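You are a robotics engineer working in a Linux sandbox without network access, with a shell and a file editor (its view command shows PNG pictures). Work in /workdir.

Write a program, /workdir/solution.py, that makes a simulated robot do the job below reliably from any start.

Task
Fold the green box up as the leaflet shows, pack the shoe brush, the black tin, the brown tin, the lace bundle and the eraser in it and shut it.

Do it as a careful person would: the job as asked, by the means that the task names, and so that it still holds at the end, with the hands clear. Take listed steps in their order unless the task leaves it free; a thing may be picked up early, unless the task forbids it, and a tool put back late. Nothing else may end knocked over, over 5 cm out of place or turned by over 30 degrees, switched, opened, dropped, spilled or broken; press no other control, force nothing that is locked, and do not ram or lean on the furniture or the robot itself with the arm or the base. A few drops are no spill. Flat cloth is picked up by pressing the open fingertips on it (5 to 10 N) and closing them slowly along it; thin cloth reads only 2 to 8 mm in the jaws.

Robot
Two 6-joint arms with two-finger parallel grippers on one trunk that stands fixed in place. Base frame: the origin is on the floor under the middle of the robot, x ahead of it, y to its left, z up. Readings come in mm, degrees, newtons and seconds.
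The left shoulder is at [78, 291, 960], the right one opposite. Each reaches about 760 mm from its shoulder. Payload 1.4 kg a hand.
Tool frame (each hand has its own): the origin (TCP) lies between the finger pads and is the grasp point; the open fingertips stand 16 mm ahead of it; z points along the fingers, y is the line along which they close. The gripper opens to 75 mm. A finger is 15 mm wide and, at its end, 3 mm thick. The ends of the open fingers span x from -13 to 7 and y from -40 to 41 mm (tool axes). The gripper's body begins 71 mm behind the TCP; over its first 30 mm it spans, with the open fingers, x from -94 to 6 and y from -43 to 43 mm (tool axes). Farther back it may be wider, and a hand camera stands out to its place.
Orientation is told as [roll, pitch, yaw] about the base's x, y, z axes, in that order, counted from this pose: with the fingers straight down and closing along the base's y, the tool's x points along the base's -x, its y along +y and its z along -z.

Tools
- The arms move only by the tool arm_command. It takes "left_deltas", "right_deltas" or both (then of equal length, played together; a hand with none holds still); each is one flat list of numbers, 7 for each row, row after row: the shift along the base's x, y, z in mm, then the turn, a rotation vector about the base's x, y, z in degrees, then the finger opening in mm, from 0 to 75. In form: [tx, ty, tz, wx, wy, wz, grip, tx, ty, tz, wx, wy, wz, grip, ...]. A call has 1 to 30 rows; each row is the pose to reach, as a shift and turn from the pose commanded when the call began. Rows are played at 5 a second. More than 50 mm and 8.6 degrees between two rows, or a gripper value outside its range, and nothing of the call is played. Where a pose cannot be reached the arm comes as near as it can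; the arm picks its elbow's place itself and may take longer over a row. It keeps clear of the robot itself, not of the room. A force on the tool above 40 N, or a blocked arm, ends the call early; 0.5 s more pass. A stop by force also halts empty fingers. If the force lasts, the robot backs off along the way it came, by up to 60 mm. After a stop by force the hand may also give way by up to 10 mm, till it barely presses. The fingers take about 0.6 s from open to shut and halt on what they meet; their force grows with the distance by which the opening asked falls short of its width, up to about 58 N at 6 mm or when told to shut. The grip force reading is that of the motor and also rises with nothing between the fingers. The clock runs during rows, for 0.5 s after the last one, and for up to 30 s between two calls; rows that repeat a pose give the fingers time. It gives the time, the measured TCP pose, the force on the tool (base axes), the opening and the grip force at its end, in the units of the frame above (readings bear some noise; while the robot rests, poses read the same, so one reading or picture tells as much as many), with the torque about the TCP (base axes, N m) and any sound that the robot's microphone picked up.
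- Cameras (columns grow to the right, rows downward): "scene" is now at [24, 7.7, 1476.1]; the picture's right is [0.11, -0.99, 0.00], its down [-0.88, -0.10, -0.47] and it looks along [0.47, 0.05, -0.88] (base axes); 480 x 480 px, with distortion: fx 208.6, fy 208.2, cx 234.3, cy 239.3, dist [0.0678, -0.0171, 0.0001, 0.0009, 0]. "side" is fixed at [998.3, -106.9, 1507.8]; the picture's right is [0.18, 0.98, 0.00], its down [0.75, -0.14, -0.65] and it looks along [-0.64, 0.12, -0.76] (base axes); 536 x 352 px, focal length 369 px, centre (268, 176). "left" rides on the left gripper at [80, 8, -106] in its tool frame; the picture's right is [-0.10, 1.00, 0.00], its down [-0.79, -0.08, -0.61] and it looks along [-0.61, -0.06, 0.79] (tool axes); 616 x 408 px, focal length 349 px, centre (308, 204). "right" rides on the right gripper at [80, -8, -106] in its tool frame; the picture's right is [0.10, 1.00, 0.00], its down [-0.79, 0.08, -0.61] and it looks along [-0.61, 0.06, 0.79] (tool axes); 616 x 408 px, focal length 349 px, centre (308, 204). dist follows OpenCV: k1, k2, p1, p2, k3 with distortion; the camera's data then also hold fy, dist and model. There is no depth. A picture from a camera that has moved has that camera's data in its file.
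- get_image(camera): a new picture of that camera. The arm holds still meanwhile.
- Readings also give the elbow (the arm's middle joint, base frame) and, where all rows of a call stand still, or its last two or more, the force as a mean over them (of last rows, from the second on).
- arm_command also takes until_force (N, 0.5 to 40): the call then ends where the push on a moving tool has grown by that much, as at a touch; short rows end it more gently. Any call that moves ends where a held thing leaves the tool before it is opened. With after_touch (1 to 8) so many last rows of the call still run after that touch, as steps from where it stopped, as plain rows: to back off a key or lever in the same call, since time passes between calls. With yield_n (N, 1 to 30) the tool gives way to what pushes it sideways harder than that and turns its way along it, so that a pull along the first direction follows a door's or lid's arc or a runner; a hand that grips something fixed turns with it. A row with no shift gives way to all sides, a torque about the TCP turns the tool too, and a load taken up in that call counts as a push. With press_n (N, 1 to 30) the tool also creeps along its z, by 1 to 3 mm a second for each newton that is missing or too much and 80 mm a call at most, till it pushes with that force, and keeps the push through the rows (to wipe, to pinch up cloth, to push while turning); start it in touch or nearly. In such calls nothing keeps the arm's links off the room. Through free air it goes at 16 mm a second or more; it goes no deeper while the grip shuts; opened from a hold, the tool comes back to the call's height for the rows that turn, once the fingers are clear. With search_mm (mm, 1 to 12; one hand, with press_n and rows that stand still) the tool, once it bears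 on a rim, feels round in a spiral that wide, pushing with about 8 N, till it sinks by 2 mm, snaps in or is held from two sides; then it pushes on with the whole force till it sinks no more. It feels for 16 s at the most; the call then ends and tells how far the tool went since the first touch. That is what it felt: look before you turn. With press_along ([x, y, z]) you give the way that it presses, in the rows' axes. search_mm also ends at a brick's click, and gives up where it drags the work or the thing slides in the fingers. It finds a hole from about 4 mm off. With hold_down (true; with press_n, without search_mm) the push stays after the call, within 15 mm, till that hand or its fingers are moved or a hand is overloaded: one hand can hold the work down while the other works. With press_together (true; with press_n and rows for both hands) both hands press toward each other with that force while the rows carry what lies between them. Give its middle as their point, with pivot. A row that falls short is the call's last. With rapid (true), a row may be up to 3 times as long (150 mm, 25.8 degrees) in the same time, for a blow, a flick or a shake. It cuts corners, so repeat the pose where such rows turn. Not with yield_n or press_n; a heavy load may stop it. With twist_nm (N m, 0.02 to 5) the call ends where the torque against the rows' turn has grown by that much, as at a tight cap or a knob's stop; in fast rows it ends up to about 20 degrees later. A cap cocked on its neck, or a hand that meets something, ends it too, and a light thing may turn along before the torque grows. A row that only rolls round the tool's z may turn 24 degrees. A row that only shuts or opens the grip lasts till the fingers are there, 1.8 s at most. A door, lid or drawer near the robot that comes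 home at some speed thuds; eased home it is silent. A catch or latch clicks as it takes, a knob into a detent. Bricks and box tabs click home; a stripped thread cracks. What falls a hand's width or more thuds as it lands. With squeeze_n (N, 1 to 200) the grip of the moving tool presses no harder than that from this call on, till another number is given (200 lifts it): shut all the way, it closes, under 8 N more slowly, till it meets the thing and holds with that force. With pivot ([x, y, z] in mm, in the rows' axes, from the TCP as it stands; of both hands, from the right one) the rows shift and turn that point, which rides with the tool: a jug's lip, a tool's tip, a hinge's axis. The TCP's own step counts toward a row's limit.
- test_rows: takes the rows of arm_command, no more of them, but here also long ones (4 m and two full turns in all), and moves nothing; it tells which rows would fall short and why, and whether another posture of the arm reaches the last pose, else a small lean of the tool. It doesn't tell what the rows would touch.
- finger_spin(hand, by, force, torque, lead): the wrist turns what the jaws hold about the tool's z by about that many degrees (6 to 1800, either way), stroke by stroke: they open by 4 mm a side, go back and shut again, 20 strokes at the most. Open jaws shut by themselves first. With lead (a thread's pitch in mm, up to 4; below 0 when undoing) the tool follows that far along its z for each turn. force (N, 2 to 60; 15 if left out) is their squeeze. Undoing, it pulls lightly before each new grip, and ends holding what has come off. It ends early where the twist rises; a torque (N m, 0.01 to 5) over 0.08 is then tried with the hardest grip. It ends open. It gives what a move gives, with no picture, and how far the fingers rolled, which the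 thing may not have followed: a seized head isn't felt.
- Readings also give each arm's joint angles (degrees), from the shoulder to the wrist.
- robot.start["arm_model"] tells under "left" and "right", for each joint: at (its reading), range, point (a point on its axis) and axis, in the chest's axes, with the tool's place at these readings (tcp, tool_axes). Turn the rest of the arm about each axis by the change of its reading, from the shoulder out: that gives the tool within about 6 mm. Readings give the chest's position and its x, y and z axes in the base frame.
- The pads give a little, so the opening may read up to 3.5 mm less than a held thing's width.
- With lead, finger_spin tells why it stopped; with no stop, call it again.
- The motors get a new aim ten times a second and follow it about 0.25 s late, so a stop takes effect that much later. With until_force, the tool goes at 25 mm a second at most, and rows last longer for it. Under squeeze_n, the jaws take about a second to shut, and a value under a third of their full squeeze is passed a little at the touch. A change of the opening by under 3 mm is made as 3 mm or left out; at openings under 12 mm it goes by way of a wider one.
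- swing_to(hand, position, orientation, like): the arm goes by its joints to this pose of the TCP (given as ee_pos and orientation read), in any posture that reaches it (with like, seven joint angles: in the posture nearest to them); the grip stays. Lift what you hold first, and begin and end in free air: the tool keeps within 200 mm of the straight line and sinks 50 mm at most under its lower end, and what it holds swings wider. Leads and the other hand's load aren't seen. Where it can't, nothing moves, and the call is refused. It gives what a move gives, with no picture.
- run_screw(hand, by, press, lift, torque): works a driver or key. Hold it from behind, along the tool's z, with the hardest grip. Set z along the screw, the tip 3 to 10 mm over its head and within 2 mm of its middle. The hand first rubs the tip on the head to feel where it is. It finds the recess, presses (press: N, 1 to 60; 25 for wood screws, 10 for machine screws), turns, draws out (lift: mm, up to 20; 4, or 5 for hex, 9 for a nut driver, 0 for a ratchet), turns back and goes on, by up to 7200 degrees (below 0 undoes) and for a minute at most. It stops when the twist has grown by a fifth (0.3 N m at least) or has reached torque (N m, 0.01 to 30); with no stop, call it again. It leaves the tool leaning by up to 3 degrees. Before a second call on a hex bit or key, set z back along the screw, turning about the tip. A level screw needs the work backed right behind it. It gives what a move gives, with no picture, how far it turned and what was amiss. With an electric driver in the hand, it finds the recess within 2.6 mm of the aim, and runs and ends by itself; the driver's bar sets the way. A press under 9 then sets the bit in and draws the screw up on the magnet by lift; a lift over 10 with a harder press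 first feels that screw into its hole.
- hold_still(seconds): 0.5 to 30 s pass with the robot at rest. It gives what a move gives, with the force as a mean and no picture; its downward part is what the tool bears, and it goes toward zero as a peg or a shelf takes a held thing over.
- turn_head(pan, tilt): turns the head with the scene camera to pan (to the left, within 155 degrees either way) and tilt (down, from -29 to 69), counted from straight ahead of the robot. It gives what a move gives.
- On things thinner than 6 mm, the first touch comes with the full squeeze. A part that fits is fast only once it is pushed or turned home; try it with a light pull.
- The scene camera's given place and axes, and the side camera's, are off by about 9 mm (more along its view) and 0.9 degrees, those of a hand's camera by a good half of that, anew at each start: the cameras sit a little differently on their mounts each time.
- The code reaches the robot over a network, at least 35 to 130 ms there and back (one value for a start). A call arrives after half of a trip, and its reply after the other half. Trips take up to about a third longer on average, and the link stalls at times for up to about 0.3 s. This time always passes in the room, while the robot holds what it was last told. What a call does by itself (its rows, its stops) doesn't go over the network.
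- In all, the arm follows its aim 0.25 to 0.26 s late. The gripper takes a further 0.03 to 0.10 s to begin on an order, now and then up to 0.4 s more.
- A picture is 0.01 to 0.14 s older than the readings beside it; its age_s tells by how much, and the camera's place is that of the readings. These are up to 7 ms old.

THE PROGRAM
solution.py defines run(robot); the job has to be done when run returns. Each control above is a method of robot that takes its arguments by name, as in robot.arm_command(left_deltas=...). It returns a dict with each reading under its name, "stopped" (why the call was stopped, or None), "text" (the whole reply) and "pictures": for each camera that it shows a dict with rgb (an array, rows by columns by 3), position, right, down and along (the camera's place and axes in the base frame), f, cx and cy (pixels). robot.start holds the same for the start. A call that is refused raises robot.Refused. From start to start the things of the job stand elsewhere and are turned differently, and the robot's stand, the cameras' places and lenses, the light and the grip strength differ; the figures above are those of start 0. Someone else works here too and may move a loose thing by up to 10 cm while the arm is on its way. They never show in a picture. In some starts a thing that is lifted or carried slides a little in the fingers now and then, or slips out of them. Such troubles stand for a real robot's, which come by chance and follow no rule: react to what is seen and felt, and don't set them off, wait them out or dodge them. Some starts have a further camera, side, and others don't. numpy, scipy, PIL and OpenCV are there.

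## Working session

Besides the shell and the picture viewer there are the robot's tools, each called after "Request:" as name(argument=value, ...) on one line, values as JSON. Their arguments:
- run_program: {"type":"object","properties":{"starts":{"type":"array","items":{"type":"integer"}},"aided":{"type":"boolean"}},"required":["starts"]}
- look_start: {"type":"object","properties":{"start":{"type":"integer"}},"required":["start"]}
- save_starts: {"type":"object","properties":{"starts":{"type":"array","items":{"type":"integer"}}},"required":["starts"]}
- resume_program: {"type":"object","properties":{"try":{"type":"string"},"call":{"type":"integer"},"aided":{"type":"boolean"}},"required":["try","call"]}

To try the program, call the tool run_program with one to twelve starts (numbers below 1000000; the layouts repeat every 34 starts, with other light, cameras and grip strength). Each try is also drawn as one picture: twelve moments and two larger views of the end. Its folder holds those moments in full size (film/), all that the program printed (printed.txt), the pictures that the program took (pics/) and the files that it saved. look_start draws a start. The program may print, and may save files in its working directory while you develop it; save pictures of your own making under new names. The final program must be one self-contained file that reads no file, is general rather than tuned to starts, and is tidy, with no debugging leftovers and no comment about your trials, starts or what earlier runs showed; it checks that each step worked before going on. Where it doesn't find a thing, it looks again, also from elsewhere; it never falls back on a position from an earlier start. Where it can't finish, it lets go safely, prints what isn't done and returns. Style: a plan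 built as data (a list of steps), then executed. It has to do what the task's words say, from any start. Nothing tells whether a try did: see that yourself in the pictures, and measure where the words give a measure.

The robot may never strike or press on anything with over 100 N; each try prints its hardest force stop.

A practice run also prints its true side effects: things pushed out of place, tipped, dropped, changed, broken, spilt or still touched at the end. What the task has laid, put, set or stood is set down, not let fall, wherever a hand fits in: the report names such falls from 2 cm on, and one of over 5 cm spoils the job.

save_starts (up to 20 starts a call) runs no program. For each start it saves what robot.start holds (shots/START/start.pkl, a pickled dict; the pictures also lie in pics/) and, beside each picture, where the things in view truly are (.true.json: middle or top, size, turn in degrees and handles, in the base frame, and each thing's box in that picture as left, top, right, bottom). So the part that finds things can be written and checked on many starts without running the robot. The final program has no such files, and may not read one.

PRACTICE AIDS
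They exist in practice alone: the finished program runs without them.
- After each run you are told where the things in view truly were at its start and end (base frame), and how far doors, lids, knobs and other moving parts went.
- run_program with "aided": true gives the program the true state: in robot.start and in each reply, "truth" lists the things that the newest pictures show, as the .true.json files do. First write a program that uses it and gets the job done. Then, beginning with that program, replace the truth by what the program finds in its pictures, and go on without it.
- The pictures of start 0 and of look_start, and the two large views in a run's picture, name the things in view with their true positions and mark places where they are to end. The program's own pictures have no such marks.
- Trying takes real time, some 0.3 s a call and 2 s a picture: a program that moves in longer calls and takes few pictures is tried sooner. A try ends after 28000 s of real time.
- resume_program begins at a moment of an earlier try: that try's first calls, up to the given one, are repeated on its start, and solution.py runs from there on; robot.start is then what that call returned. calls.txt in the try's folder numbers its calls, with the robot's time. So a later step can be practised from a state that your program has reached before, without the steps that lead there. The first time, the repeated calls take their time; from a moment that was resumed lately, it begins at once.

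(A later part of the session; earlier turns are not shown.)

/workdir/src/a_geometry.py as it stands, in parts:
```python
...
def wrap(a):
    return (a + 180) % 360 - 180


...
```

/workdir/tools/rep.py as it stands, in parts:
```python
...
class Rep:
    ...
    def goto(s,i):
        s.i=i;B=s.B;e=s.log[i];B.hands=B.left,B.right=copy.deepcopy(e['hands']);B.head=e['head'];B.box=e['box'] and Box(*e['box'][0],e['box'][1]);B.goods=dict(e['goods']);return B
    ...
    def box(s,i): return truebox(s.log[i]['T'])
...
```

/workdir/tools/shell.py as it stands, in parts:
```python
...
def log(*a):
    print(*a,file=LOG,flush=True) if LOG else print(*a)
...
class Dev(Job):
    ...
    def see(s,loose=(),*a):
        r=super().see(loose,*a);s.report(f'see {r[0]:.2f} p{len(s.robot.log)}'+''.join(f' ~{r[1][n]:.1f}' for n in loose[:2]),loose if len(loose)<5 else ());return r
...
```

```bash
cd /workdir; cat src/g_folding.py
```

```text
# ---------------------------------------------------------------- folding with two hands

# How far the middle of the box's way over the table may lie off the straight line (x, y, yaw).
BULGES = np.array([(0, 0, 0), *((size * cos(a), size * sin(a), 0) for size in (30, 70) for a in range(0, 360, 60)), (0, 0, 25), (0, 0, -25)])


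def curve(a, b, bulge, t):
    return a + t * (b - a) + 4 * t * (1 - t) * bulge


def pressing(box, hold, force=(0, 0, 0), height=0):
    """The waypoint at which shut fingers press on a spot of the box, or hover over it."""
    spot, turn = hold
    return way(box.place(spot) + height * Z, PRESSES[turn], 0, force, PRESS_TIPS[turn])


def resistance(box, name, angle):
    """The moment with which a crease, at rest as in this box, resists being bent to an angle."""
    _, out, _, outline = PANELS[name]
    rest = max(box.folds[name], 0)
    before = rest / .55 + 9
    yielding = np.interp(max(angle, before), [0, 20, 50, 65, 100, 130], [0, 1.7, 1.8, 1.6, 1.15, .95]) / 1000
    return np.ptp(outline @ cross(out, Z)) * yielding * np.clip((angle - rest) / (before - rest), 0, 1)


def folding_force(box, name, point, moment):
    """The least force at a point that has this moment about a crease."""
    origin, axis = box.crease(name)
    sweep = cross(axis, point - origin)
    return 1000 * moment * sweep / dot(sweep, sweep)


def meeting(box, name, p, R, points, heading):
    """The fingertip comes toward p along a heading: where it first touches the panel, and with which of its points."""
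    axes, origin = box.frames[name]
    outline = PANELS[name][3]
    start = p + (points - points[points[:, 2] > 15.9].mean(0)) @ R.T
    sides = np.array([outline.min(0) - CARD / 2 * Z, outline.max(0) + CARD / 2 * Z])
    crossings = (sides[:, None] - (start - origin) @ axes) / (heading @ axes + 1e-9)
    enter, leave = crossings.min(0).max(1), crossings.max(0).min(1)
    enter[enter > leave] = np.inf
    if enter.min() == np.inf:
        raise Trouble(f"the fingers would miss the {name}")
    first = enter < enter.min() + .4
    return start[first].mean(0) + enter.min() * heading, points[first].mean(0)


def stroke(function):
    """The moves that a function makes can be told apart, and worked out anew for the box as it is seen later."""
    def make(box, *arguments):
        move = function(box, *arguments)
        move.name = repr([function.__name__] + [a for a in arguments if not isinstance(a, list)])
        move.arguments, move.anew = arguments, lambda box: make(box, *arguments)
        return move
    return make


class Move:
    """One way to do a stroke: waypoints for a hand in named parts, the box at each, and the panels it may touch."""

    def __init__(self, touches, cost=0., trust=1.):
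        self.touches, self.cost, self.trust = touches, cost, trust
        self.ways, self.boxes, self.parts, self.tips = [], [], {}, {}
        self.held, self.helpers = 999, []   # the other hand holds the box for so many waypoints, and may help after them

    def add(self, part, box, p, R, grip, force=(0, 0, 0), tip=TIP, moment=(0, 0, 0)):
        self.ways.append(way(p, R, grip, force, tip, moment))
        self.boxes.append(box)
        self.parts.setdefault(part, []).append(self.ways[-1])
        self.tips[part] = tip

    def kept(self):
        """The waypoints that matter for planning: those that lie apart, and the one with the greatest force."""
        p, R, _, wrench = (np.array(part) for part in zip(*self.ways))
        marks, kept = np.c_[p, 120 * R[:, :, 0], 120 * R[:, :, 2], 5 * wrench[:, :3]], [0]
        while (far := cdist(marks, marks[kept]).min(1)).max() > 22:
            kept.append(far.argmax())
        return np.array(sorted({*kept, norm(wrench[:, :3]).argmax()}))

    def keys(self):
        return *(np.array(part)[self.kept] for part in zip(*self.ways)), [self.boxes[i] for i in self.kept]

    def fit(self):
        """How much room the box leaves to the hand."""
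        room = []
        for p, R, grip, _, box in zip(*self.keys):
            raised = [block for block in box.blocks(self.touches) if block[0][2] > TABLE + 5] + [BEAM]
            room += [gaps(hand_balls(p, R, grip), box.blocks() + [TABLETOP])[FINGERS:].min() + 8,
                     5 * distances(p + fingers(grip)[::3] @ R.T, raised[:-1] or [COLUMN]).min()]
        return min(room)

    def swept(self, hand):
        return hand.balls(hand.solve(*self.keys[:2]), self.keys[2])

    def elsewhere(self, places):
        """The key waypoints if the box stood at each of these places (x, y, yaw), or at one for each waypoint."""
        (p, R, grip, wrench, _), box = self.keys, self.boxes[0]
        places = places.reshape(len(places), -1, 3)
        turn = yawed(places[..., 2] - box.yaw)
        return (apply(turn, p - box.origin) + places * [1, 1, 0] + TABLE * Z, turn @ R, grip,
                np.concatenate([apply(turn, wrench[:, :3]), apply(turn, wrench[:, 3:])], -1))


class Folder(Watcher):
    """Chooses which hand works and how the other one holds the box down, and brings both there."""

    def __init__(self, robot):
        super().__init__(robot)
        self.hold, self.tried = None, collections.Counter()

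    def rate(self, hand, move, places):
        """How much room a move leaves to a hand's arm, in mm, with the box at each place; and the arm's postures."""
        p, R, grip, wrench = move.elsewhere(places)
        a = hand.solve(p, R)
        free = 3 * hand.room(a).min(1) - 999 * (abs(np.diff(a, axis=1)).max((1, 2)) > 100)
        good, free = free > 3, np.minimum(free, 0)
        if good.any():
            aim, balls = hand.aim(a[good], hand.torques(a[good], wrench[good])), hand.balls(a[good], grip)
            free[good] = np.min([3 * hand.room(a[good]), 3 * hand.room(aim), 3 * hand.slack(a[good], aim) + 8,
                                 65 - 5 * abs(aim - hand.aim(a[good]))[..., 3],
                                 gaps(balls, self.furniture).min(-1) - 5, tucked(balls) - 15,
                                 (balls[..., 2] - RADII)[..., HAND:].min(-1) - TABLE - 10,
                                 gaps(hand.aimed_balls(aim, grip), [BEAM]).min(-1) + 3], (0, 2))
        return np.minimum(free, min(move.fit, 30) if free.max() > 0 else 0) - move.cost, a

    def holds(self, hand, spots, force, boxes):
        """The ways to press with shut fingers on one of these spots of the box, wherever these boxes stand."""
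        which, turn = np.divmod(np.arange(len(spots) * len(PRESSES)), len(PRESSES))
        free, swept = np.full(len(which), 30.), np.zeros((len(which), 0, len(RADII), 3))
        for _, group in itertools.groupby(boxes, lambda box: (box.x, box.y, box.yaw)):
            group = list(group)
            raised = [b for box in group for b in box.blocks() if b[0][2] > TABLE + 4] + [BEAM]
            R, lever = PRESSES[turn], apply(PRESSES, PRESS_TIPS)[turn]
            p = group[0].place(spots)[which] - lever
            a = hand.solve(p, R)
            free = np.min([free, 3 * hand.room(a), 3 * hand.room(hand.solve(p + 30 * Z, R)), self.inland(p + lever)], 0)
            which, turn, free, swept, a, lever = (part[free > 8] for part in (which, turn, free, swept, a, lever))
            aim, plain = (hand.aim(a, hand.torques(a, np.c_[np.tile(f, (len(a), 1)), cross(lever / 1000, f)]))
                          for f in (force, force * Z))
            balls, aimed = hand.balls(a, 0.), hand.aimed_balls(aim, 0.)
            free = np.min([free, gaps(balls, self.furniture).min(-1) - 5, gaps(aimed, [BEAM]).min(-1),
                           3 * hand.room(aim), 3 * hand.slack(a, np.array([aim, plain])).min(0), gaps(balls, raised)[:, 4:].min(-1) + 8,
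                           gaps(balls, [TABLETOP])[:, FINGERS:].min(-1)], 0)
            hovering = hand.aimed_balls(hand.aim(a), 0.) + 30 * Z
            swept = np.concatenate([swept, np.stack([balls, aimed, hand.aimed_balls(plain, 0.), hovering], 1)], 1)
            which, turn, free, swept, a = (part[free > 3] for part in (which, turn, free, swept, a))
        return free - .01 * abs(a - hand.target).max(1, initial=0), swept, np.array(spots, float)[which], turn

    def helper(self, hand, move, place, known):
        """The best move, with its score, by which the other hand helps while a hand stays at the end of its own move."""
        other, places = self.other(hand), np.array([place], float)
        if (other, "helpers") not in known:
            rated = [(self.rate(other, helper, places), helper) for helper in move.helpers]
            known[other, "helpers"] = [(score, other.balls(a[[0, -1]], 0.), helper) for ((score,), (a,)), helper in rated if score > 0]
        p, R, grip, _ = move.elsewhere(places)
        busy = hand.balls(hand.solve(p[0, -3:], R[0, -3:]), grip[-3:])
        return max(((min(score, between(balls, busy).min() - 12 - helper.cost), helper) for score, balls, helper in known[other, "helpers"]),
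                   key=lambda pair: pair[0], default=(0, None))

    def choose(self, moves, place, spots=None, press=0, hands=None):
        """With the box at a place: the best score, its hand and move, and with spots the other hand's hold."""
        places = np.array([place], float)
        rated = [(move.trust * .6 ** self.tried[move.name], *self.rate(hand, move, places), hand, move)
                 for move in moves for hand in hands or self.hands]
        best, known, weighed = (0, None, None, None), {}, collections.Counter()
        for trust, (score,), (a,), hand, move in sorted(rated, key=lambda r: -r[0] * r[1][0]):
            if trust * score > best[0] + 1 and move.helpers:
                score = min(score, self.helper(hand, move, place, known)[0])
            if trust * score <= best[0] + 1 or weighed[hand] > 14:
                continue
            weighed[hand] += 1
            p, _, grip, wrench = move.elsewhere(places)
            boxes = [Box(*(b.where + place - move.boxes[0].where), b.folds) for b in move.keys[4]]
            swept, hold = hand.balls(a, grip), None
            score = min(score, min(gaps(b, box.blocks())[-12:].min() for b, box in zip(swept, boxes)) - 5 - move.cost)
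            if spots is not None:
                held = sum(move.kept < move.held)
                p, wrench, grip, a, swept, boxes = p[0, :held], wrench[0, :held], grip[:held], a[:held], swept[:held], boxes[:held]
                other, forces = self.other(hand), wrench[:, :3] * [1, 1, 0]
                if other not in known:
                    known[other] = self.holds(other, spots, -press * Z - .7 * forces[norm(forces).argmax()], boxes[::-2])
                room, balls, spot, turn = known[other]
                twist = abs(cross((p - boxes[0].place(spot)[:, None]) / 1000, forces)[..., 2] + wrench[:, 5]).max(1)
                scores = np.minimum(np.minimum(room, 75 - 100 * twist) - move.cost, score + .001 * room)
                good = scores > best[0]
                if not good.any():
                    continue
                aimed = hand.aimed_balls(hand.aim(a, hand.torques(a, wrench)), grip)
                for k, these in enumerate((swept, aimed, aimed, aimed[[0, -1]])):
                    good = scores > best[0]
                    scores[good] = np.minimum(scores[good], between(balls[good, k], these) - 10 - move.cost)
                score, hold = scores.max(), (spot[scores.argmax()], turn[scores.argmax()])
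            if trust * score > best[0]:
                best = trust * score, hand, move, hold
        return best

    def space(self, boxes, places, brush=0):
        """How far the box in these shapes stays within the table and from all else, at each place; it may brush tall things."""
        box, rims = boxes[0], np.concatenate([b.rim() for b in boxes])
        rims[rims[:, 2] < TABLE + 58, 2] = TABLE   # the walls pass under the beam
        blocks = [(middle, axes, half - brush * (half.min() > 30)) for middle, axes, half in self.furniture]
        free = distances(box.carried(rims, places), blocks + [COLUMN]).min(1)
        return np.minimum(free, self.inland(box.carried(box.on("base", [(0, 0, 0)]), places)[:, 0]) - 70)

    def places(self, middle, size, count, turn=.55):
        """Places around a middle to which the box can be slid; they differ from it by up to `size` mm and `turn` times as many degrees."""
        box, here, found = self.box, self.box.where, [middle[None]]
        least = min(self.space([box], here[None])[0] - 1, 6)
        for _ in range(count // 10):
            places = middle + self.random.uniform(-size, size, (count, 3)) * [1, 1.2, turn]
            places = places[self.space([box], places) > 7]
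            for bulge in BULGES:
                clear = np.arange(len(places))
                for t in (.5, .25, .75) if turn < .6 else np.linspace(.1, .9, 7):
                    clear = clear[self.space([box], curve(here, places[clear], bulge, t)) > least]
                found, places = found + [places[clear]], np.delete(places, clear, 0)
            if sum(map(len, found)) >= count:
                break
        return np.concatenate(found)[:count]

    def course(self, place, step):
        """The places, so far apart, on the straightest clear way of the box to a place."""
        here = self.box.where
        t = spread(0, 1, step / max(norm((place - here) * [1, 1, 4]), step))[:, None]
        ways = curve(here, place, BULGES[:, None], np.linspace(.15, .85, 7)[:, None])
        free = np.array([self.space([self.box], places).min() for places in ways])
        return curve(here, place, BULGES[(np.minimum(free, 8) - norm(BULGES) / 40).argmax()], t)

    def survey(self, moves, spots=None, press=0):
        """The best score with its place, among those to which the box can be slid; it is turned right round only if need be."""
        here, found = self.box.where, []
        for turn, hand in itertools.product((.55, .95), self.hands):
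            if hand is self.hands[0]:
                if found and max(score for score, _ in found) > 7:
                    break
                wide = self.places(here, 190, 400, turn)
            best = -99, here
            for size, trials in ((None, 14), (40, 8), (15, 5)):
                places = self.places(best[1], size, 100) if size else wide
                effort = norm((places - here) * [1, 1, 3]) / 60
                bounds = np.max([move.trust * self.rate(hand, move, places)[0] for move in moves], 0)
                bounds = np.minimum(bounds, 3 * self.space(moves[0].boxes[::6], places)) - effort
                for _ in range(trials):
                    i = bounds.argmax()
                    if bounds[i] < best[0] + 2:
                        break
                    score = min(self.choose(moves, places[i], spots, press, [hand])[0] - effort[i], bounds[i])
                    best = max(best, (score, places[i]), key=lambda pair: pair[0])
                    bounds -= np.exp(-(norm((places - places[i]) * [1, 1, 3]) / (size or 70) * 2) ** 2) * (bounds[i] - score + 1)
                if best[0] > 17:
                    break
            found.append(best)
        return max(found, key=lambda pair: pair[0])

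    def aside(self, hand, swept, boxes):
        """A near posture for an idle hand, out of the way of the other arm's postures and of the box in these shapes."""
        noise = self.random.normal(size=(300, 6)) * self.random.uniform(size=(300, 1)) * [45, 25, 25, 20, 15, 0]
        goals = np.r_[[hand.target], hand.target + noise[:150], hand.parked + noise[150:]]
        goals = goals[hand.room(goals) > 5]
        free = self.clearance(hand, goals, hand.grip, [block for box in boxes for block in box.blocks()], swept)
        if free.max() < 12:
            raise Trouble(f"the {hand.name} hand cannot make way")
        return goals[(2 * np.minimum(free, 40) - abs(goals - hand.target).max(1) / 3).argmax()], hand.grip

    def begin(self, hand, move, hold, press=0):
        """Bring a hand to a move's first waypoint, and press the box down with the other one; gives the move as it is now."""
        if hand is None:
            raise Trouble("the hands find no room to work")
        other = self.other(hand)
        self.tried[move.name] += 1
        goal = other.posture(pressing(self.box, hold, height=30)) if hold else self.aside(other, move.swept(hand), move.keys[4])
        self.travel({other: goal, hand: hand.posture(move.ways[0])})
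        self.glance()
        if hold:
            self.hold = other, hold, press
            self.press({other: hold}, press)
        return hand, move.anew(self.box)

    def press(self, holds, force):
        self.move({hand: [pressing(self.box, hold, height=5)] for hand, hold in holds.items()}, step=12)
        self.move({hand: [pressing(self.box, hold, -f * Z) for f in (3, force)] for hand, hold in holds.items()}, step=3)

    def lift_off(self, holds):
        self.move({hand: [pressing(self.box, hold, height=h) for h in (0, 30)] for hand, hold in holds.items()}, step=12)

    def work(self, hand, waypoints, step=8, shift=0, rest=1, **options):
        """Move a hand while the one that holds the box pushes back against it."""
        rows = hand.line([(p + shift, *more) for p, *more in waypoints], step)
        tracks = {hand: rows + rows[-1:] * rest}
        if self.hold:
            other, hold, press = self.hold
            tracks[other] = [(other.target, 0, pressing(self.box, hold, -press * Z - wrench[:3] * [.7, .7, 0])[3])
                             for _, _, wrench in tracks[hand]]
        self.play(tracks, **options)

    def unhold(self):
        if self.hold:
            (hand, hold, _), self.hold = self.hold, None
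            self.lift_off({hand: hold})

    def slide(self, place):
        """Slide the box over the table with a fingertip of each hand."""
        box, change = self.box, place - self.box.where
        boxes = [Box(*where, box.folds) for where in self.course(place, 10)]
        spots = [(u, v, CARD) for u in (-60, 60) for v in (-55, 60)]
        spots += [(u, v, CARD) for u in (-60, 60) for v, name in ((-175, "front"), (120, "back"), (180, "back"), (250, "back"))
                  if box.folds[name] < 2]
        (room, balls, spot, turn), (room2, balls2, spot2, turn2) = (
            self.holds(hand, spots, -10 * Z + 4 * unit(change * [1, 1, 0]), [boxes[0], boxes[len(boxes) // 2], boxes[-1]])
            for hand in self.hands)
        best = 3, None
        for i in np.random.default_rng(0).permutation(len(room))[:60 if len(room2) else 0]:
            apart = np.min([between(balls2[:, k], balls[i, k]) for k in range(balls.shape[1])], 0)
            scores = np.minimum(np.minimum(room2, apart - 10), room[i]) * np.minimum(norm(spot2 - spot[i]) / 320, 1) ** 2
            if scores.max() > best[0]:
                best = scores.max(), {self.left: (spot[i], turn[i]), self.right: (spot2[scores.argmax()], turn2[scores.argmax()])}
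        holds = best[1]
        if not holds:
            raise Trouble("the hands cannot slide the box there")
        self.travel({hand: hand.posture(pressing(box, hold, height=30)) for hand, hold in holds.items()})
        self.glance()
        self.press(holds, 10)
        drags = {hand: 5 * unit(boxes[-1].place(hold[0]) - boxes[-2].place(hold[0])) for hand, hold in holds.items()}
        self.move({hand: [pressing(b, hold, -10 * Z + 5 * unit(b.place(hold[0]) - a.place(hold[0])))
                          for a, b in zip(boxes, boxes[1:])] for hand, hold in holds.items()}, step=12, rest=2)
        self.box = boxes[-1]
        for _ in range(4):
            lags = {hand: (self.box.place(spot) - hand.at(PRESS_TIPS[turn])) * [1, 1, 0] for hand, (spot, turn) in holds.items()}
            if max(map(norm, lags.values())) < 4:
                break
            drags = {hand: drags[hand] + unit(lag) * min(.2 * norm(lag), 2) for hand, lag in lags.items()}
            self.move({hand: [pressing(self.box, hold, drags[hand] - 10 * Z)] for hand, hold in holds.items()}, rest=2)
        self.lift_off(holds)
```

```bash
cd /workdir; cat tools/seetest.py tools/dry.py tools/all.sh tools/rep.py tools/shell.py tools/st.py
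```

```text
from rep import *
S=pickle.load(open('/tmp/seeset.pkl','rb'));reps={};k,n=int(sys.argv[1]),int(sys.argv[2]);bad=0;uns=0;tot=0;t0=time.process_time()
for run,i,step in S[k::n]:
    if run not in reps: reps={run:Rep(run)}
    R=reps[run];st=PLAN[step];B=R.goto(i);t=R.box(i+2);prior=B.box
    share,doubts=B.see(st.goal,st.loose)[:2];names=list(dict.fromkeys([*st.goal,*st.loose]));tot+=1
    e={m:B.box.folds[m]-t.folds[m] for m in names}
    w=[m for m in names if abs(e[m])>(16 if m in('top','inner') else 6)]
    uns+=any(doubts[m]>=4 for m in st.goal)
    if w and step!=8 and not(step==7 and w[0]=="top"): bad+=1;print(run[9:],i,step,f'{share:.2f}',*[f'{short(m)}={t.folds[m]:.0f}{e[m]:+.0f}({prior.folds[m]:.0f})~{doubts[m]:.0f}' for m in names if m in w or m in st.goal and doubts[m]>=4])
print(uns,bad,'of',tot,'cpu',round(time.process_time()-t0))
"""dry run against an ideal robot: python3 tools/dry.py START..."""
from dv import *
from fake import Fake
_act=Hand.actual
Hand.actual=lambda h: getattr(h,'target',None) if hasattr(h,'target') else _act(h)
class Dry(Job):
    def __init__(s,n):
        r=Fake(n);super().__init__(r);T=s.T=things(r.start);g=T['green box'];s.box=Box(*g['centre'][:2],g['yaw']);s.out=[]
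        s.note_furniture(s.picture('scene'));s.find_board();s.stand_back()
    def find_goods(s,names):
        for n in names:
            t=s.T[n]
            if n not in s.goods: s.goods[n]=False,np.r_[t['centre'][:2],749.],t['yaw']+90*(n=='eraser')
    def spot(s,*a): return True
    def see(s,*a): return 1,dict.fromkeys(PANELS,1),[]
    def picture(s,n):
        r=super().picture(n)
        return r
    def grasp(s,h,g,**o): super().grasp(h,g,**o);h.opening=60 if g==50 else g or s.width
    def pinch(s,h,m,t): s.width=t-1;super().pinch(h,m,t)
    def start_side(s,n): s.width=60;super().start_side(n)
    def fetch(s,n,slot): r=super().fetch(n,slot);s.width=r[1];s.out.append(f'{r[0].name[0]}{s.transfer(n,slot,s.box,s.lying())[0]:.0f}/{np.degrees(np.arccos(-r[2][1][2,2])):.0f}');return r
    def work(s,h,w,*a,**k):
        super().work(h,w,*a,**k)
        if k.get('rest')==4: h.opening=8.5
    def choose(s,*a): s.last=r=super().choose(*a);return r
    def begin(s,h,m,*a):
        s.out.append(f'{h.name[0] if h else "-"}{s.last[0]:.0f}');return super().begin(h,m,*a)
    def shift(s,p): s.out.append('>%d,%d,%d'%tuple(p-s.box.where));super().shift(p)
def go(n,B=None,steps=None,save=None):
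    B=B or Dry(n);t00=time.process_time()
    for i,st in enumerate(PLAN):
        if steps and i not in steps: continue
        if save: pickle.dump({k:v for k,v in B.__dict__.items() if k not in('last',)},open(f'/tmp/dry_{n}_{i}.pkl','wb'))
        B.out=[];t=time.process_time()
        try:
            for k in range(3):
                if not done(B,st,0):
                    try: st.action(B,st.thing)
                    except Trouble as e:
                        if k==2: raise
                        B.out.append(f'!{str(e)[-22:]}');B.back_off()
                    B.clicks=i>7;B.look(st.goal,st.loose)
        except Exception as e:
            print(f'{i}:',*B.out,'FAIL',repr(e) if not isinstance(e,Trouble) else e,B.box.where.round(),end=' ');break
        print(f'{i}:',*B.out,f'({time.process_time()-t:.0f})' if time.process_time()-t>25 else '',end='| ',flush=True)
    print('cpu',round(time.process_time()-t00),'rows',B.robot.rows//2,'MB',__import__('resource').getrusage(0).ru_maxrss//1024);return B
def load(n,i):
    B=Dry.__new__(Dry);B.__dict__.update(pickle.load(open(f'/tmp/dry_{n}_{i}.pkl','rb')))
    B.goods={k:v if len(v)==3 else (False,*v) for k,v in B.goods.items()};return B
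if __name__=='__main__':
    for n in sys.argv[1:]: print(n,end=') ');go(int(n),save=True)
#!/bin/bash
# all.sh layouts...: dry runs on a snapshot of src, results in /tmp/dry/N.txt
mkdir -p /tmp/dry; cd /workdir; export SRC=$(mktemp -d); cp src/* $SRC
echo "$@" | tr ' ' '\n' | xargs -P${P:-2} -I{} sh -c './py tools/dry.py {} > /tmp/dry/{}.txt 2>&1'
for n in "$@"; do cat /tmp/dry/$n.txt; done
"""offline replay of recorded pictures"""
from shell import *
from mont import mont
from PIL import Image
import json
class Rep:
    def __init__(s,run,base=None,state=None):
        s.dir=glob.glob(f'/workdir/runs/{run}')[0];s.r=pickle.load(open(s.dir+'/rec.pkl','rb'));s.start=(pickle.load(open(f'/workdir/runs/{base}/rec.pkl','rb')) if base else s.r)['start'];s.log=s.r['log'];s.B=Job(s)
        st=sorted(glob.glob(s.dir+'/state_*.pkl'))
        if st:
            d=pickle.load(open(st[0],'rb'))
            for k in ('table','room','board','woods','furniture','head_place'): setattr(s.B,k,d[k])
        s.files=[f for f in sorted(glob.glob(s.dir+'/pics/*.png'),key=lambda f:int(os.path.basename(f).split('_')[0])) if not os.path.basename(f).startswith('000')][-len(s.log):]
    def index(s,n): return [int(os.path.basename(f).split('_')[0]) for f in s.files].index(n)
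    def get_image(s,camera):
        f=s.files[s.i];d=json.load(open(f[:-3]+'json'));d['rgb']=np.array(Image.open(f).convert('RGB'));s.i+=1;return dict(pictures={camera:d})
    def goto(s,i):
        s.i=i;B=s.B;e=s.log[i];B.hands=B.left,B.right=copy.deepcopy(e['hands']);B.head=e['head'];B.box=e['box'] and Box(*e['box'][0],e['box'][1]);B.goods=dict(e['goods']);return B
    def pic(s,i): return s.goto(i).picture(s.log[i]['camera'])
    def box(s,i): return truebox(s.log[i]['T'])
def draw(P,box,reach=4,wire=False):
    im=np.uint8(255*(P.rgb/255)**.8*(.6+.4*P.clear[...,None])).copy();_,_,px,nn=P.visible(box);off=P.edges(box,reach)[0]
    if wire:
        for n,p in PANELS.items():
            c=box.on(n,np.concatenate([np.linspace(a,b,12) for a,b in zip(p[3],np.roll(p[3],-1,0))]));c=c[(c-P.eye)@P.axes[:,2]>30]
            for q in P.pixels(c): cv2.circle(im,tuple(np.int32(np.clip(q,-999,1999))),1,(255,255,255),-1)
    for p,o in zip(px,off): cv2.circle(im,tuple(np.int32(p*8+.5)),9,(255,0,0) if abs(o)<2 else (255,255,0) if abs(o)<99 else (0,200,255),-1,shift=3)
    return Image.fromarray(im)
"""development shell for the simulator: logs estimates against the truth, saves states for resuming"""
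from dv import *
import dv,traceback,builtins
LOG=None;T0=time.time();CAP=3800
def log(*a):
    print(*a,file=LOG,flush=True) if LOG else print(*a)
dv.__dict__['print']=log
class Rec:
    def __init__(s,r): s.r=r;s.start=r.start;s.Refused=r.Refused;s.log=[];s.T={};s.fresh={};s.n=0;s.rows=0;s.t=r.start.get('time_s',0);s.take(r.start)
    def take(s,x):
        t=things(x);s.T.update(t);s.fresh.update(t);s.t=x.get('time_s',s.t)
    def __getattr__(s,k):
        f=getattr(s.r,k)
        def call(**a):
            if time.time()-T0>CAP: raise TimeoutError
            x=f(**a);s.n+=1;s.take(x);s.rows+=len(a.get('left_deltas',()))//7
            if k=='get_image':
                B=s.B;s.log.append(dict(camera=a['camera'],call=s.n,T=dict(s.T),hands=copy.deepcopy(B.hands),box=B.box and (B.box.where,B.box.folds),goods=dict(B.goods),head=B.head))
            elif x.get('stopped') and 'left the tool' not in x['stopped'] or 'heard' in x['text']:
                log('   !',s.n,[l[:110] for l in x['text'].split('\n') if l.startswith(('heard','stopped'))])
            return x
        return call
def truebox(T):
    g=T['green box'];return Box(*g['centre'][:2],g['yaw'],{TN.get(n[10:],n[10:]):x['now'] for n,x in T.items() if n.startswith('green box ') and 'now' in x})
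class Dev(Job):
    peek=False
    def report(s,tag,show=()):
        R=s.robot
        if 'green box' not in R.T: return log(f'  #{R.n} {tag}',s.box.where.round(),*[f'{short(n)}={s.box.folds[n]:.0f}' for n in show])
        t=truebox(R.T);e=s.box.where-t.where;e[2]=wrap(e[2]);seen={TN.get(n[10:],n[10:]) for n in R.fresh};R.fresh={}
        bad=[n for n in PANELS if n in seen and(n in show or abs(s.box.folds[n]-t.folds[n])>(13 if n in('top','inner') else 7.5))];tilt=R.T['green box'].get('tilt',0)
        if bad or tilt>2 or tag<'see 0.7' or norm(e-getattr(s,'e0',99))>5: s.e0=e;log(f'  #{R.n} {tag}',t.where.round(),'e',e.round(),*[f'{short(n)}={t.folds[n]:.0f}{s.box.folds[n]-t.folds[n]:+.0f}' for n in bad],f'TILT {tilt}' if tilt and tilt>2 else '')
    def see(s,loose=(),*a):
        r=super().see(loose,*a);s.report(f'see {r[0]:.2f} p{len(s.robot.log)}'+''.join(f' ~{r[1][n]:.1f}' for n in loose[:2]),loose if len(loose)<5 else ());return r
    def choose(s,*a): s.last=r=super().choose(*a);return r
    def begin(s,h,m,hold,*a):
        if h: log(f'  go {h.name[0]}{s.last[0]:.0f}',re.sub(r"np.\w+\((.*?)\)|'",r'\1',m.name)[:90],hold and (hold[0][:2],int(hold[1])))
        s.move_now=m;return super().begin(h,m,hold,*a)
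    def shift(s,p): log('  shift',(p-s.box.where).round());super().shift(p)
    def work(s,h,w,*a,**k):
        super().work(h,w,*a,**k)
        if s.peek and 'green box' in s.robot.T:
            s.picture('scene');t=truebox(s.robot.T);pv=getattr(s,'prev',t);s.prev=t;q=lambda v:(v@t.R).round(1)
            log(f'    #{s.robot.n} {h.name[0]} lag',q(h.lag()),f'g{h.opening:.1f}',*([t.where.round()] if abs(t.where-pv.where).max()>1.5 else []),*[f'{short(n)}={t.folds[n]:.0f}' for n in PANELS if abs(t.folds[n]-pv.folds[n])>1.5])
    def tip(s,h,tip=TIP):
        """the true place of a point of the tool in the box's axes, from the hand's camera; and the estimate"""
        P=s.picture(h.name);t=truebox(s.robot.T);b=s.box;turn=t.R@b.R.T
        P.eye,P.axes=t.origin+turn@(P.eye-b.origin),turn@P.axes;P.doubt=np.repeat([5,1.],3)
        share=fit(t,[P],freedom(.01,.01),(20,16,12,8,5,5,3,3))[1]
        R=P.axes@(rot(h.errors[12:15])@h.mount[1]).T;p=P.eye-R@(h.mount[0]+h.errors[9:12])
        return (p+R@tip-t.origin)@t.R,(h.at(tip)-b.origin)@b.R,share,t
    def play(s,tracks,**k):
        was=copy.deepcopy(s.hands)
        try: super().play(tracks,**k)
        except Trouble:
            pickle.dump((was,{h.name:t for h,t in tracks.items()},s.reply['text'],s.hands),open(f'stop_{s.robot.n}.pkl','wb'));raise
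        finally:
            if s.box: builtins.print(f'#{s.robot.n}',*[f'{h.name[0]} lag {(h.lag()@s.box.R).round(1)} F {(h.wrench[:3]@s.box.R).round(1)} dev {(h.command-h.read).round(1)} g{h.opening:.1f}/{s.reply[h.name+"_grip_force"]:.0f} |' for h in tracks],file=DETAIL,flush=True)
    def spot(s,P,name,*a):
        r=super().spot(P,name,*a);t=s.robot.T.get(name)
        if r and t:
            p,y=s.lying()[name];e=p[:2]-t['centre'][:2];ey=wrap(2*(y-t['yaw']-90*(name=='eraser')))/2*('tin' not in name)
            if norm(e)>8 or abs(ey)>4 or s.peek: log('   spot',name[:5],f'p{len(s.robot.log)-1}',e.round(),round(ey))
        elif not r: log('   miss',name[:5],f'p{len(s.robot.log)-1}')
        return r
    def fetch(s,*a):
        r=super().fetch(*a);log(f'  #{s.robot.n} fetch',r[0].name,r[1],'lean',[round(float(np.degrees(np.arccos(-x[1][2,2])))) for x in r[2:]]);return r
    def put(s,n):
        super().put(n);T=s.robot.T;t=truebox(T);log('  put at',((T[n]['centre']-t.origin)@t.R).round(),round(wrap(T[n]['yaw']-t.yaw)),'slot',s.arrangement[n])
    def save(s,i):
        pickle.dump({k:v for k,v in s.__dict__.items() if k not in('robot','last','move_now')}|dict(_n=s.robot.n,_T=s.robot.T),open(f'state_{i}.pkl','wb'))
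def main(robot,state=None,first=0,last=99,peek=(),hook=None):
    global LOG,DETAIL
    LOG=open('log.txt','w');DETAIL=open('detail.txt','w');r=Rec(robot);t0=time.time();i=-1;end='finished'
    if state:
        B=Dev.__new__(Dev);d=pickle.load(open(state,'rb'));r.n=d.pop('_n');r.T=d.pop('_T');B.__dict__.update(d);B.robot=r
    else: B=Dev(r)
    r.B=B
    try:
        if not state: B.get_ready();B.report('ready')
        if hook: hook(B)
        for i,st in enumerate(PLAN):
            if first<=i<=last:
                B.save(i);log(f'{i} {st.words} #{r.n} t={r.t:.0f} real={time.time()-t0:.0f} cpu={time.process_time():.0f} rows={r.rows}');B.peek=i in peek;carry_out(B,st)
        B.save(min(len(PLAN),last+1))
    except (Trouble,robot.Refused) as e: end=f'stopped at {i}: {e}';log(end);B.back_off()
    except Exception: end=f'crash at {i}';log(traceback.format_exc()[-900:])
    try:
        if last>=len(PLAN): B.stand_back()
    except (Trouble,TimeoutError) as e: log(e)
    pickle.dump(dict(log=r.log,start=robot.start),open('rec.pkl','wb'));builtins.print(end,f't={r.t:.0f} real={time.time()-t0:.0f}')
"""a saved state of a simulator run as a dry job"""
from why import *
def state(run,i):
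    B=Dry(int(run.split('start')[1])%34);d=pickle.load(open(f'/workdir/runs/{run}/state_{i}.pkl','rb'));d.pop('_n');B.T=d.pop('_T');errs=[h.errors for h in d['hands']]
    for k in ('box','table','room','board','furniture','goods','arrangement'):
        if k in d: setattr(B,k,d[k])
    if MAST[0][0]!=B.room[1][0][0]: B.room=B.room[:1]+[MAST]+B.room[1:];B.furnish()
    return B
```

```bash
cd /workdir; cat > tools/losttest.py <<'E'
from rep import *
st=PLAN[20]
for run,lo,hi in (('082_start7',305,345),('082_start20',262,300),('082_start24',310,345)):
    R=Rep(run);n=0
    for i in range(lo,min(hi,len(R.log)-2)):
        if [R.log[i+k]['camera'] for k in range(3)]==['left','right','scene']:
            B=R.goto(i);t=R.box(i+2);prior=B.box;t0=time.time()
            e0=prior.where-t.where;e0[2]=wrap(e0[2])
            share=B.see(st.goal,st.loose)[0];e=B.box.where-t.where;e[2]=wrap(e[2])
            print(run[4:],i,R.log[i]['call'],'prior',e0.round(),f'{share:.2f}',e.round(),*[f'{m}={t.folds[m]:.0f}{B.box.folds[m]-t.folds[m]:+.0f}' for m in ('back','lid','tuck')],'tilt',R.log[i+2]['T']['green box'].get('tilt'),f'{time.time()-t0:.0f}s',flush=True)
            n+=1
            if n>5: break
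E
./py tools/losttest.py; sed -n '/^def refine/,/^def settle/p' src/e_sight.py
```

```text
start7 307 931 prior [ 4. -3. -1.] 0.88 [ 5. -2. -1.] back=36+1 lid=30-0 tuck=67+0 tilt 0 3s
start7 310 950 prior [  5. -32.   2.] 0.84 [ 5. -0. -0.] back=36+6 lid=50+10 tuck=73-15 tilt 0 3s
start7 313 955 prior [ 5. -0. -0.] 0.89 [ 4. -1. -0.] back=51-0 lid=50-0 tuck=73-1 tilt 0 3s
start7 316 960 prior [17. 19. 90.] 0.47 [34. 63. -2.] back=51+37 lid=50-16 tuck=73-36 tilt 0 15s
start7 319 965 prior [17. 17. 89.] 0.59 [29. 52. -2.] back=51+30 lid=50-18 tuck=73-11 tilt 0 16s
start7 322 970 prior [18. 17. 89.] 0.42 [18. 17. 89.] back=51+29 lid=50+17 tuck=73-53 tilt 0 15s
start20 263 815 prior [ 1. -3. -0.] 0.75 [-1. -2. -1.] back=51+1 lid=52-2 tuck=73-2 tilt 0 6s
start20 266 821 prior [-1. -1. -0.] 0.72 [ 1. -2. -0.] back=51+1 lid=52-2 tuck=73+2 tilt 0 6s
start20 269 838 prior [ 86. 157.  -2.] 0.37 [ 86. 157.  -2.] back=11+79 lid=50+40 tuck=73+0 tilt 0 16s
start20 272 843 prior [78. 75. 39.] 0.85 [-1. -1. -1.] back=11+0 lid=50+0 tuck=73+0 tilt 0 12s
start20 275 848 prior [80. 96. 80.] 0.80 [-1. -1. -0.] back=11+9 lid=50-9 tuck=73+10 tilt 0 13s
start20 278 853 prior [34. 45. 84.] 0.63 [ 2.  0. -0.] back=19+4 lid=67-3 tuck=82-49 tilt 0 16s
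start24 311 958 prior [5. 4. 1.] 0.79 [ 4. -4. -0.] back=45-0 lid=45+0 tuck=74+1 tilt 0 5s
start24 314 974 prior [47. 56.  1.] 0.78 [4. 3. 0.] back=48+2 lid=50-2 tuck=76-0 tilt 0 3s
start24 317 979 prior [4. 3. 0.] 0.72 [ 3.  0. -0.] back=48+1 lid=50-1 tuck=76+0 tilt 0 3s
start24 320 985 prior [26. 15. 89.] 0.54 [  3.   2. 180.] back=48+41 lid=50+26 tuck=76-89 tilt 0 15s
start24 323 991 prior [30. 17. 89.] 0.44 [30. 17. 89.] back=48+31 lid=50+21 tuck=76-93 tilt 0 13s
start24 326 996 prior [32. 19. 90.] 0.67 [7. 0. 0.] back=48+4 lid=50-3 tuck=76-2 tilt 0 13s
def refine(starts, pictures, names, expected):
    """The best fit from one of these boxes with these folds left free: its share, the box, its doubts and the pictures as moved."""
    fits = [(*fit(box, moved, freedom(6, 2, 1, names)), moved) for box in starts for moved in [list(map(copy.copy, pictures))]]
    box, share, doubts, pictures = max(fits, key=lambda found: found[1])
    for _ in range(2 * bool(names)):
        before, (box, leads) = box, scan(box, pictures, names, expected)
        jump = max(abs(box.folds[name] - before.folds[name]) for name in names)
        box, share, doubts = fit(box, pictures, freedom(6, 2, 1, names), (5, 3, 3))
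        doubts.update({name: max(doubts[name], 10 - lead) for name, lead in leads.items()})
        if jump < 5:
            break
    return share, box, doubts, pictures


def locate(picture, box):
    """Move a camera whose place is only roughly known till the box's edges fit; gives the share of them that do."""
    seen = place_roughly(box, [picture], step=16)
    turn = box.R @ seen.R.T
    picture.eye, picture.axes = box.origin + turn @ (picture.eye - seen.origin), turn @ picture.axes
    picture.doubt, doubt = np.repeat([20, 4], 3), picture.doubt
    share = fit(box, [picture], freedom(.01, .01), np.ceil(np.geomspace(picture.f / 14, 3, 14)))[1]
    picture.doubt, picture.slip = doubt, np.zeros(6)
    return share


FINGER_EDGE = np.array([(6.5, 43.5, -2), (6.5, 40.1, 14.8), (6.5, 39.3, 16), (6.5, 37.7, 16), (-5.5, 37.5, 16), (-24, 37.5, -2.5)])
FINGER_ENDS = np.array([(6.5, -38.5, 16), (6.5, 38.5, 16)])


def fingertips(hand, pictures):
    """The pixels at which a hand's camera shows the ends of the open fingers."""
    camera, ends = copy.copy(pictures[0]), []
    camera.eye, camera.axes = hand.mount
    roots = [cv2.GaussianBlur(np.sqrt(picture.rgb.astype(np.float32)).sum(2), (0, 0), .8) for picture in pictures]
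    slopes = [(cv2.Sobel(root, -1, 1, 0), cv2.Sobel(root, -1, 0, 1)) for root in roots]
    for side, end in zip((-1, 1), FINGER_ENDS):
        corners = camera.pixels(FINGER_EDGE * [1, side, 1])
        points, normals = (np.array(part) for part in zip(*(
            (a + (b - a) * t, side * unit(b - a)[::-1] * [-1, 1]) for a, b in zip(corners, corners[1:])
            for count in [int(min(norm(b - a), 14))] for t in (np.arange(count) + .5) / count)))
        best = np.zeros(2)
        for span in (np.arange(-32, 33), np.linspace(-1.2, 1.2, 17)):
            shifts = best + np.array(list(itertools.product(span, span)))
            pixels = shifts[:, None] + points
            contrast = sum(np.clip(camera.at(across, pixels) * normals[:, 0] + camera.at(down, pixels) * normals[:, 1], -30, 45)
                           for across, down in slopes)
            best = shifts[contrast.sum(1).argmax()]
        ends.append(camera.pixels(end) + best)
    return np.array(ends)


def calibrate(views, touches, box):
    """Fit the arms' errors to pictures located on the blank and to touches of it; gives the blank where it then is."""
    sigmas = np.r_[1.2, [2.5] * 5, 10, 10, 3, [4] * 3, [.5] * 3, .01, .04, .04, .2, .2, .01, [.15] * 6]
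    known = []
    for hand, pictures in views.items():
        reads, focus, axes = (np.array(part) for part in zip(*((p.read, p.focus(), p.axes) for p in pictures)))
        spreads = [np.linalg.inv(p.certainty + 1e-4 * np.eye(6)) + np.diag(np.repeat([.7, .22], 3) ** 2) for p in pictures]
        known.append((hand, copy.copy(pictures[0]), reads, hand.weight(reads), focus, axes,
                      np.linalg.inv(np.linalg.cholesky(spreads)), fingertips(hand, pictures)))

    def residuals(x):
        out, turn = [x[:3] / [9, 9, 1]], rot(x[2] * Z)
        for errors, (hand, camera, reads, weight, focus, axes, scales, ends) in zip(x[3:].reshape(2, 27), known):
            eyes, views = hand.camera(reads, errors, weight)
            misses = np.c_[eyes + 130 * views[..., 2] - (focus - box.origin) @ turn.T - box.origin - x[:3] * [1, 1, 0],
                           rotvec(views @ (turn @ axes).swapaxes(1, 2))]
            camera.eye, camera.axes = hand.mount[0] + errors[9:12], rot(errors[12:15]) @ hand.mount[1]
            out += [apply(scales, misses).ravel(), 2 * (camera.pixels(FINGER_ENDS) - ends).ravel(), errors / sigmas]
            for read, tip in touches[hand]:
                p, R = hand.chain(read + hand.misreading(read, errors))[:2]
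                out.append([2 * ((p + R @ tip)[2] + errors[8] - TABLE - CARD)])
        return np.concatenate(out)

    result = least_squares(residuals, np.zeros(57), loss="soft_l1", f_scale=2)
    if abs(result.x[3:] / np.tile(sigmas, 2)).max() > 4.5:
        raise Trouble("the measurements of the arms make no sense")
    for hand, errors in zip(views, result.x[3:].reshape(2, 27)):
        hand.errors, hand.target = errors, hand.target - hand.misreading(hand.read) + hand.misreading(hand.read, errors)
    return Box(*(box.where + result.x[:3]))


def grid(middle, size, scale, yaw=0.):
    """Points on the level plane around a point: rows run along x, columns along y."""
    span = np.arange(-size, size + 1, scale)
    return middle + np.stack(np.meshgrid(span, span, 0, indexing="ij"), -1)[:, :, 0] @ yawed(yaw).T


def from_above(picture, layer, points):
    return np.float32(picture.at(layer * picture.clear, picture.pixels(points)))


def match(shapes, middle, scale, yaws):
    """Where weighted outlines (map, corners, weight) fit their maps best: the mean rating, and x, y and yaw."""
    half = int(max(norm(corners[:, :2]).max() for _, corners, _ in shapes) / scale) + 2
    maps = {id(plane): plane for plane, _, _ in shapes}

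    def rate(yaw):
        stamps = {key: np.zeros((2 * half + 1,) * 2, np.float32) for key in maps}
        for plane, corners, weight in shapes:
            cells = corners[:, :2] @ yawed(yaw)[:2, :2].T / scale + half
            cv2.fillPoly(stamps[id(plane)], [np.int32(8 * cells[:, ::-1])], weight, shift=3)
        rating = sum(cv2.filter2D(maps[key], -1, stamp, borderType=cv2.BORDER_CONSTANT) for key, stamp in stamps.items())
        cell = np.array(np.unravel_index(rating.argmax(), rating.shape))
        return rating.max() / sum(abs(stamp).sum() for stamp in stamps.values()), *(middle[:2] + scale * (cell - len(rating) // 2)), yaw

    best = max(map(rate, yaws))
    if len(yaws) > 1:
        best = max(map(rate, best[3] + (yaws[1] - yaws[0]) * np.linspace(-.6, .6, 7)))
    return best[0], np.array(best[1:])


def band(a, b, width):
    """A level strip along the line from a to b, on its left side or, with a width below 0, on its right."""
    a, b = np.array([a, b], float)
    side = width * unit(b - a)[::-1] * [-1, 1]
    return np.array([a, b, b + side, a + side])


def find_blank(picture):
    """The two places, about half a turn apart, where the flat blank covers the green best."""
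    middle = np.array([400, 100, TABLE])
    green = from_above(picture, 2 * picture.green - 1, grid(middle, 600, 6))
    shapes = [(green, panel[3], 1) for panel in PANELS.values()]
    rating, where = match(shapes, middle, 6, np.arange(0, 360, 6.))
    other = match(shapes, middle, 6, where[2] + np.arange(120, 241, 6.))[1]
    return [settle(Box(*place), picture) for place in (where, other) if rating > .25]


def settle(box, picture):
```

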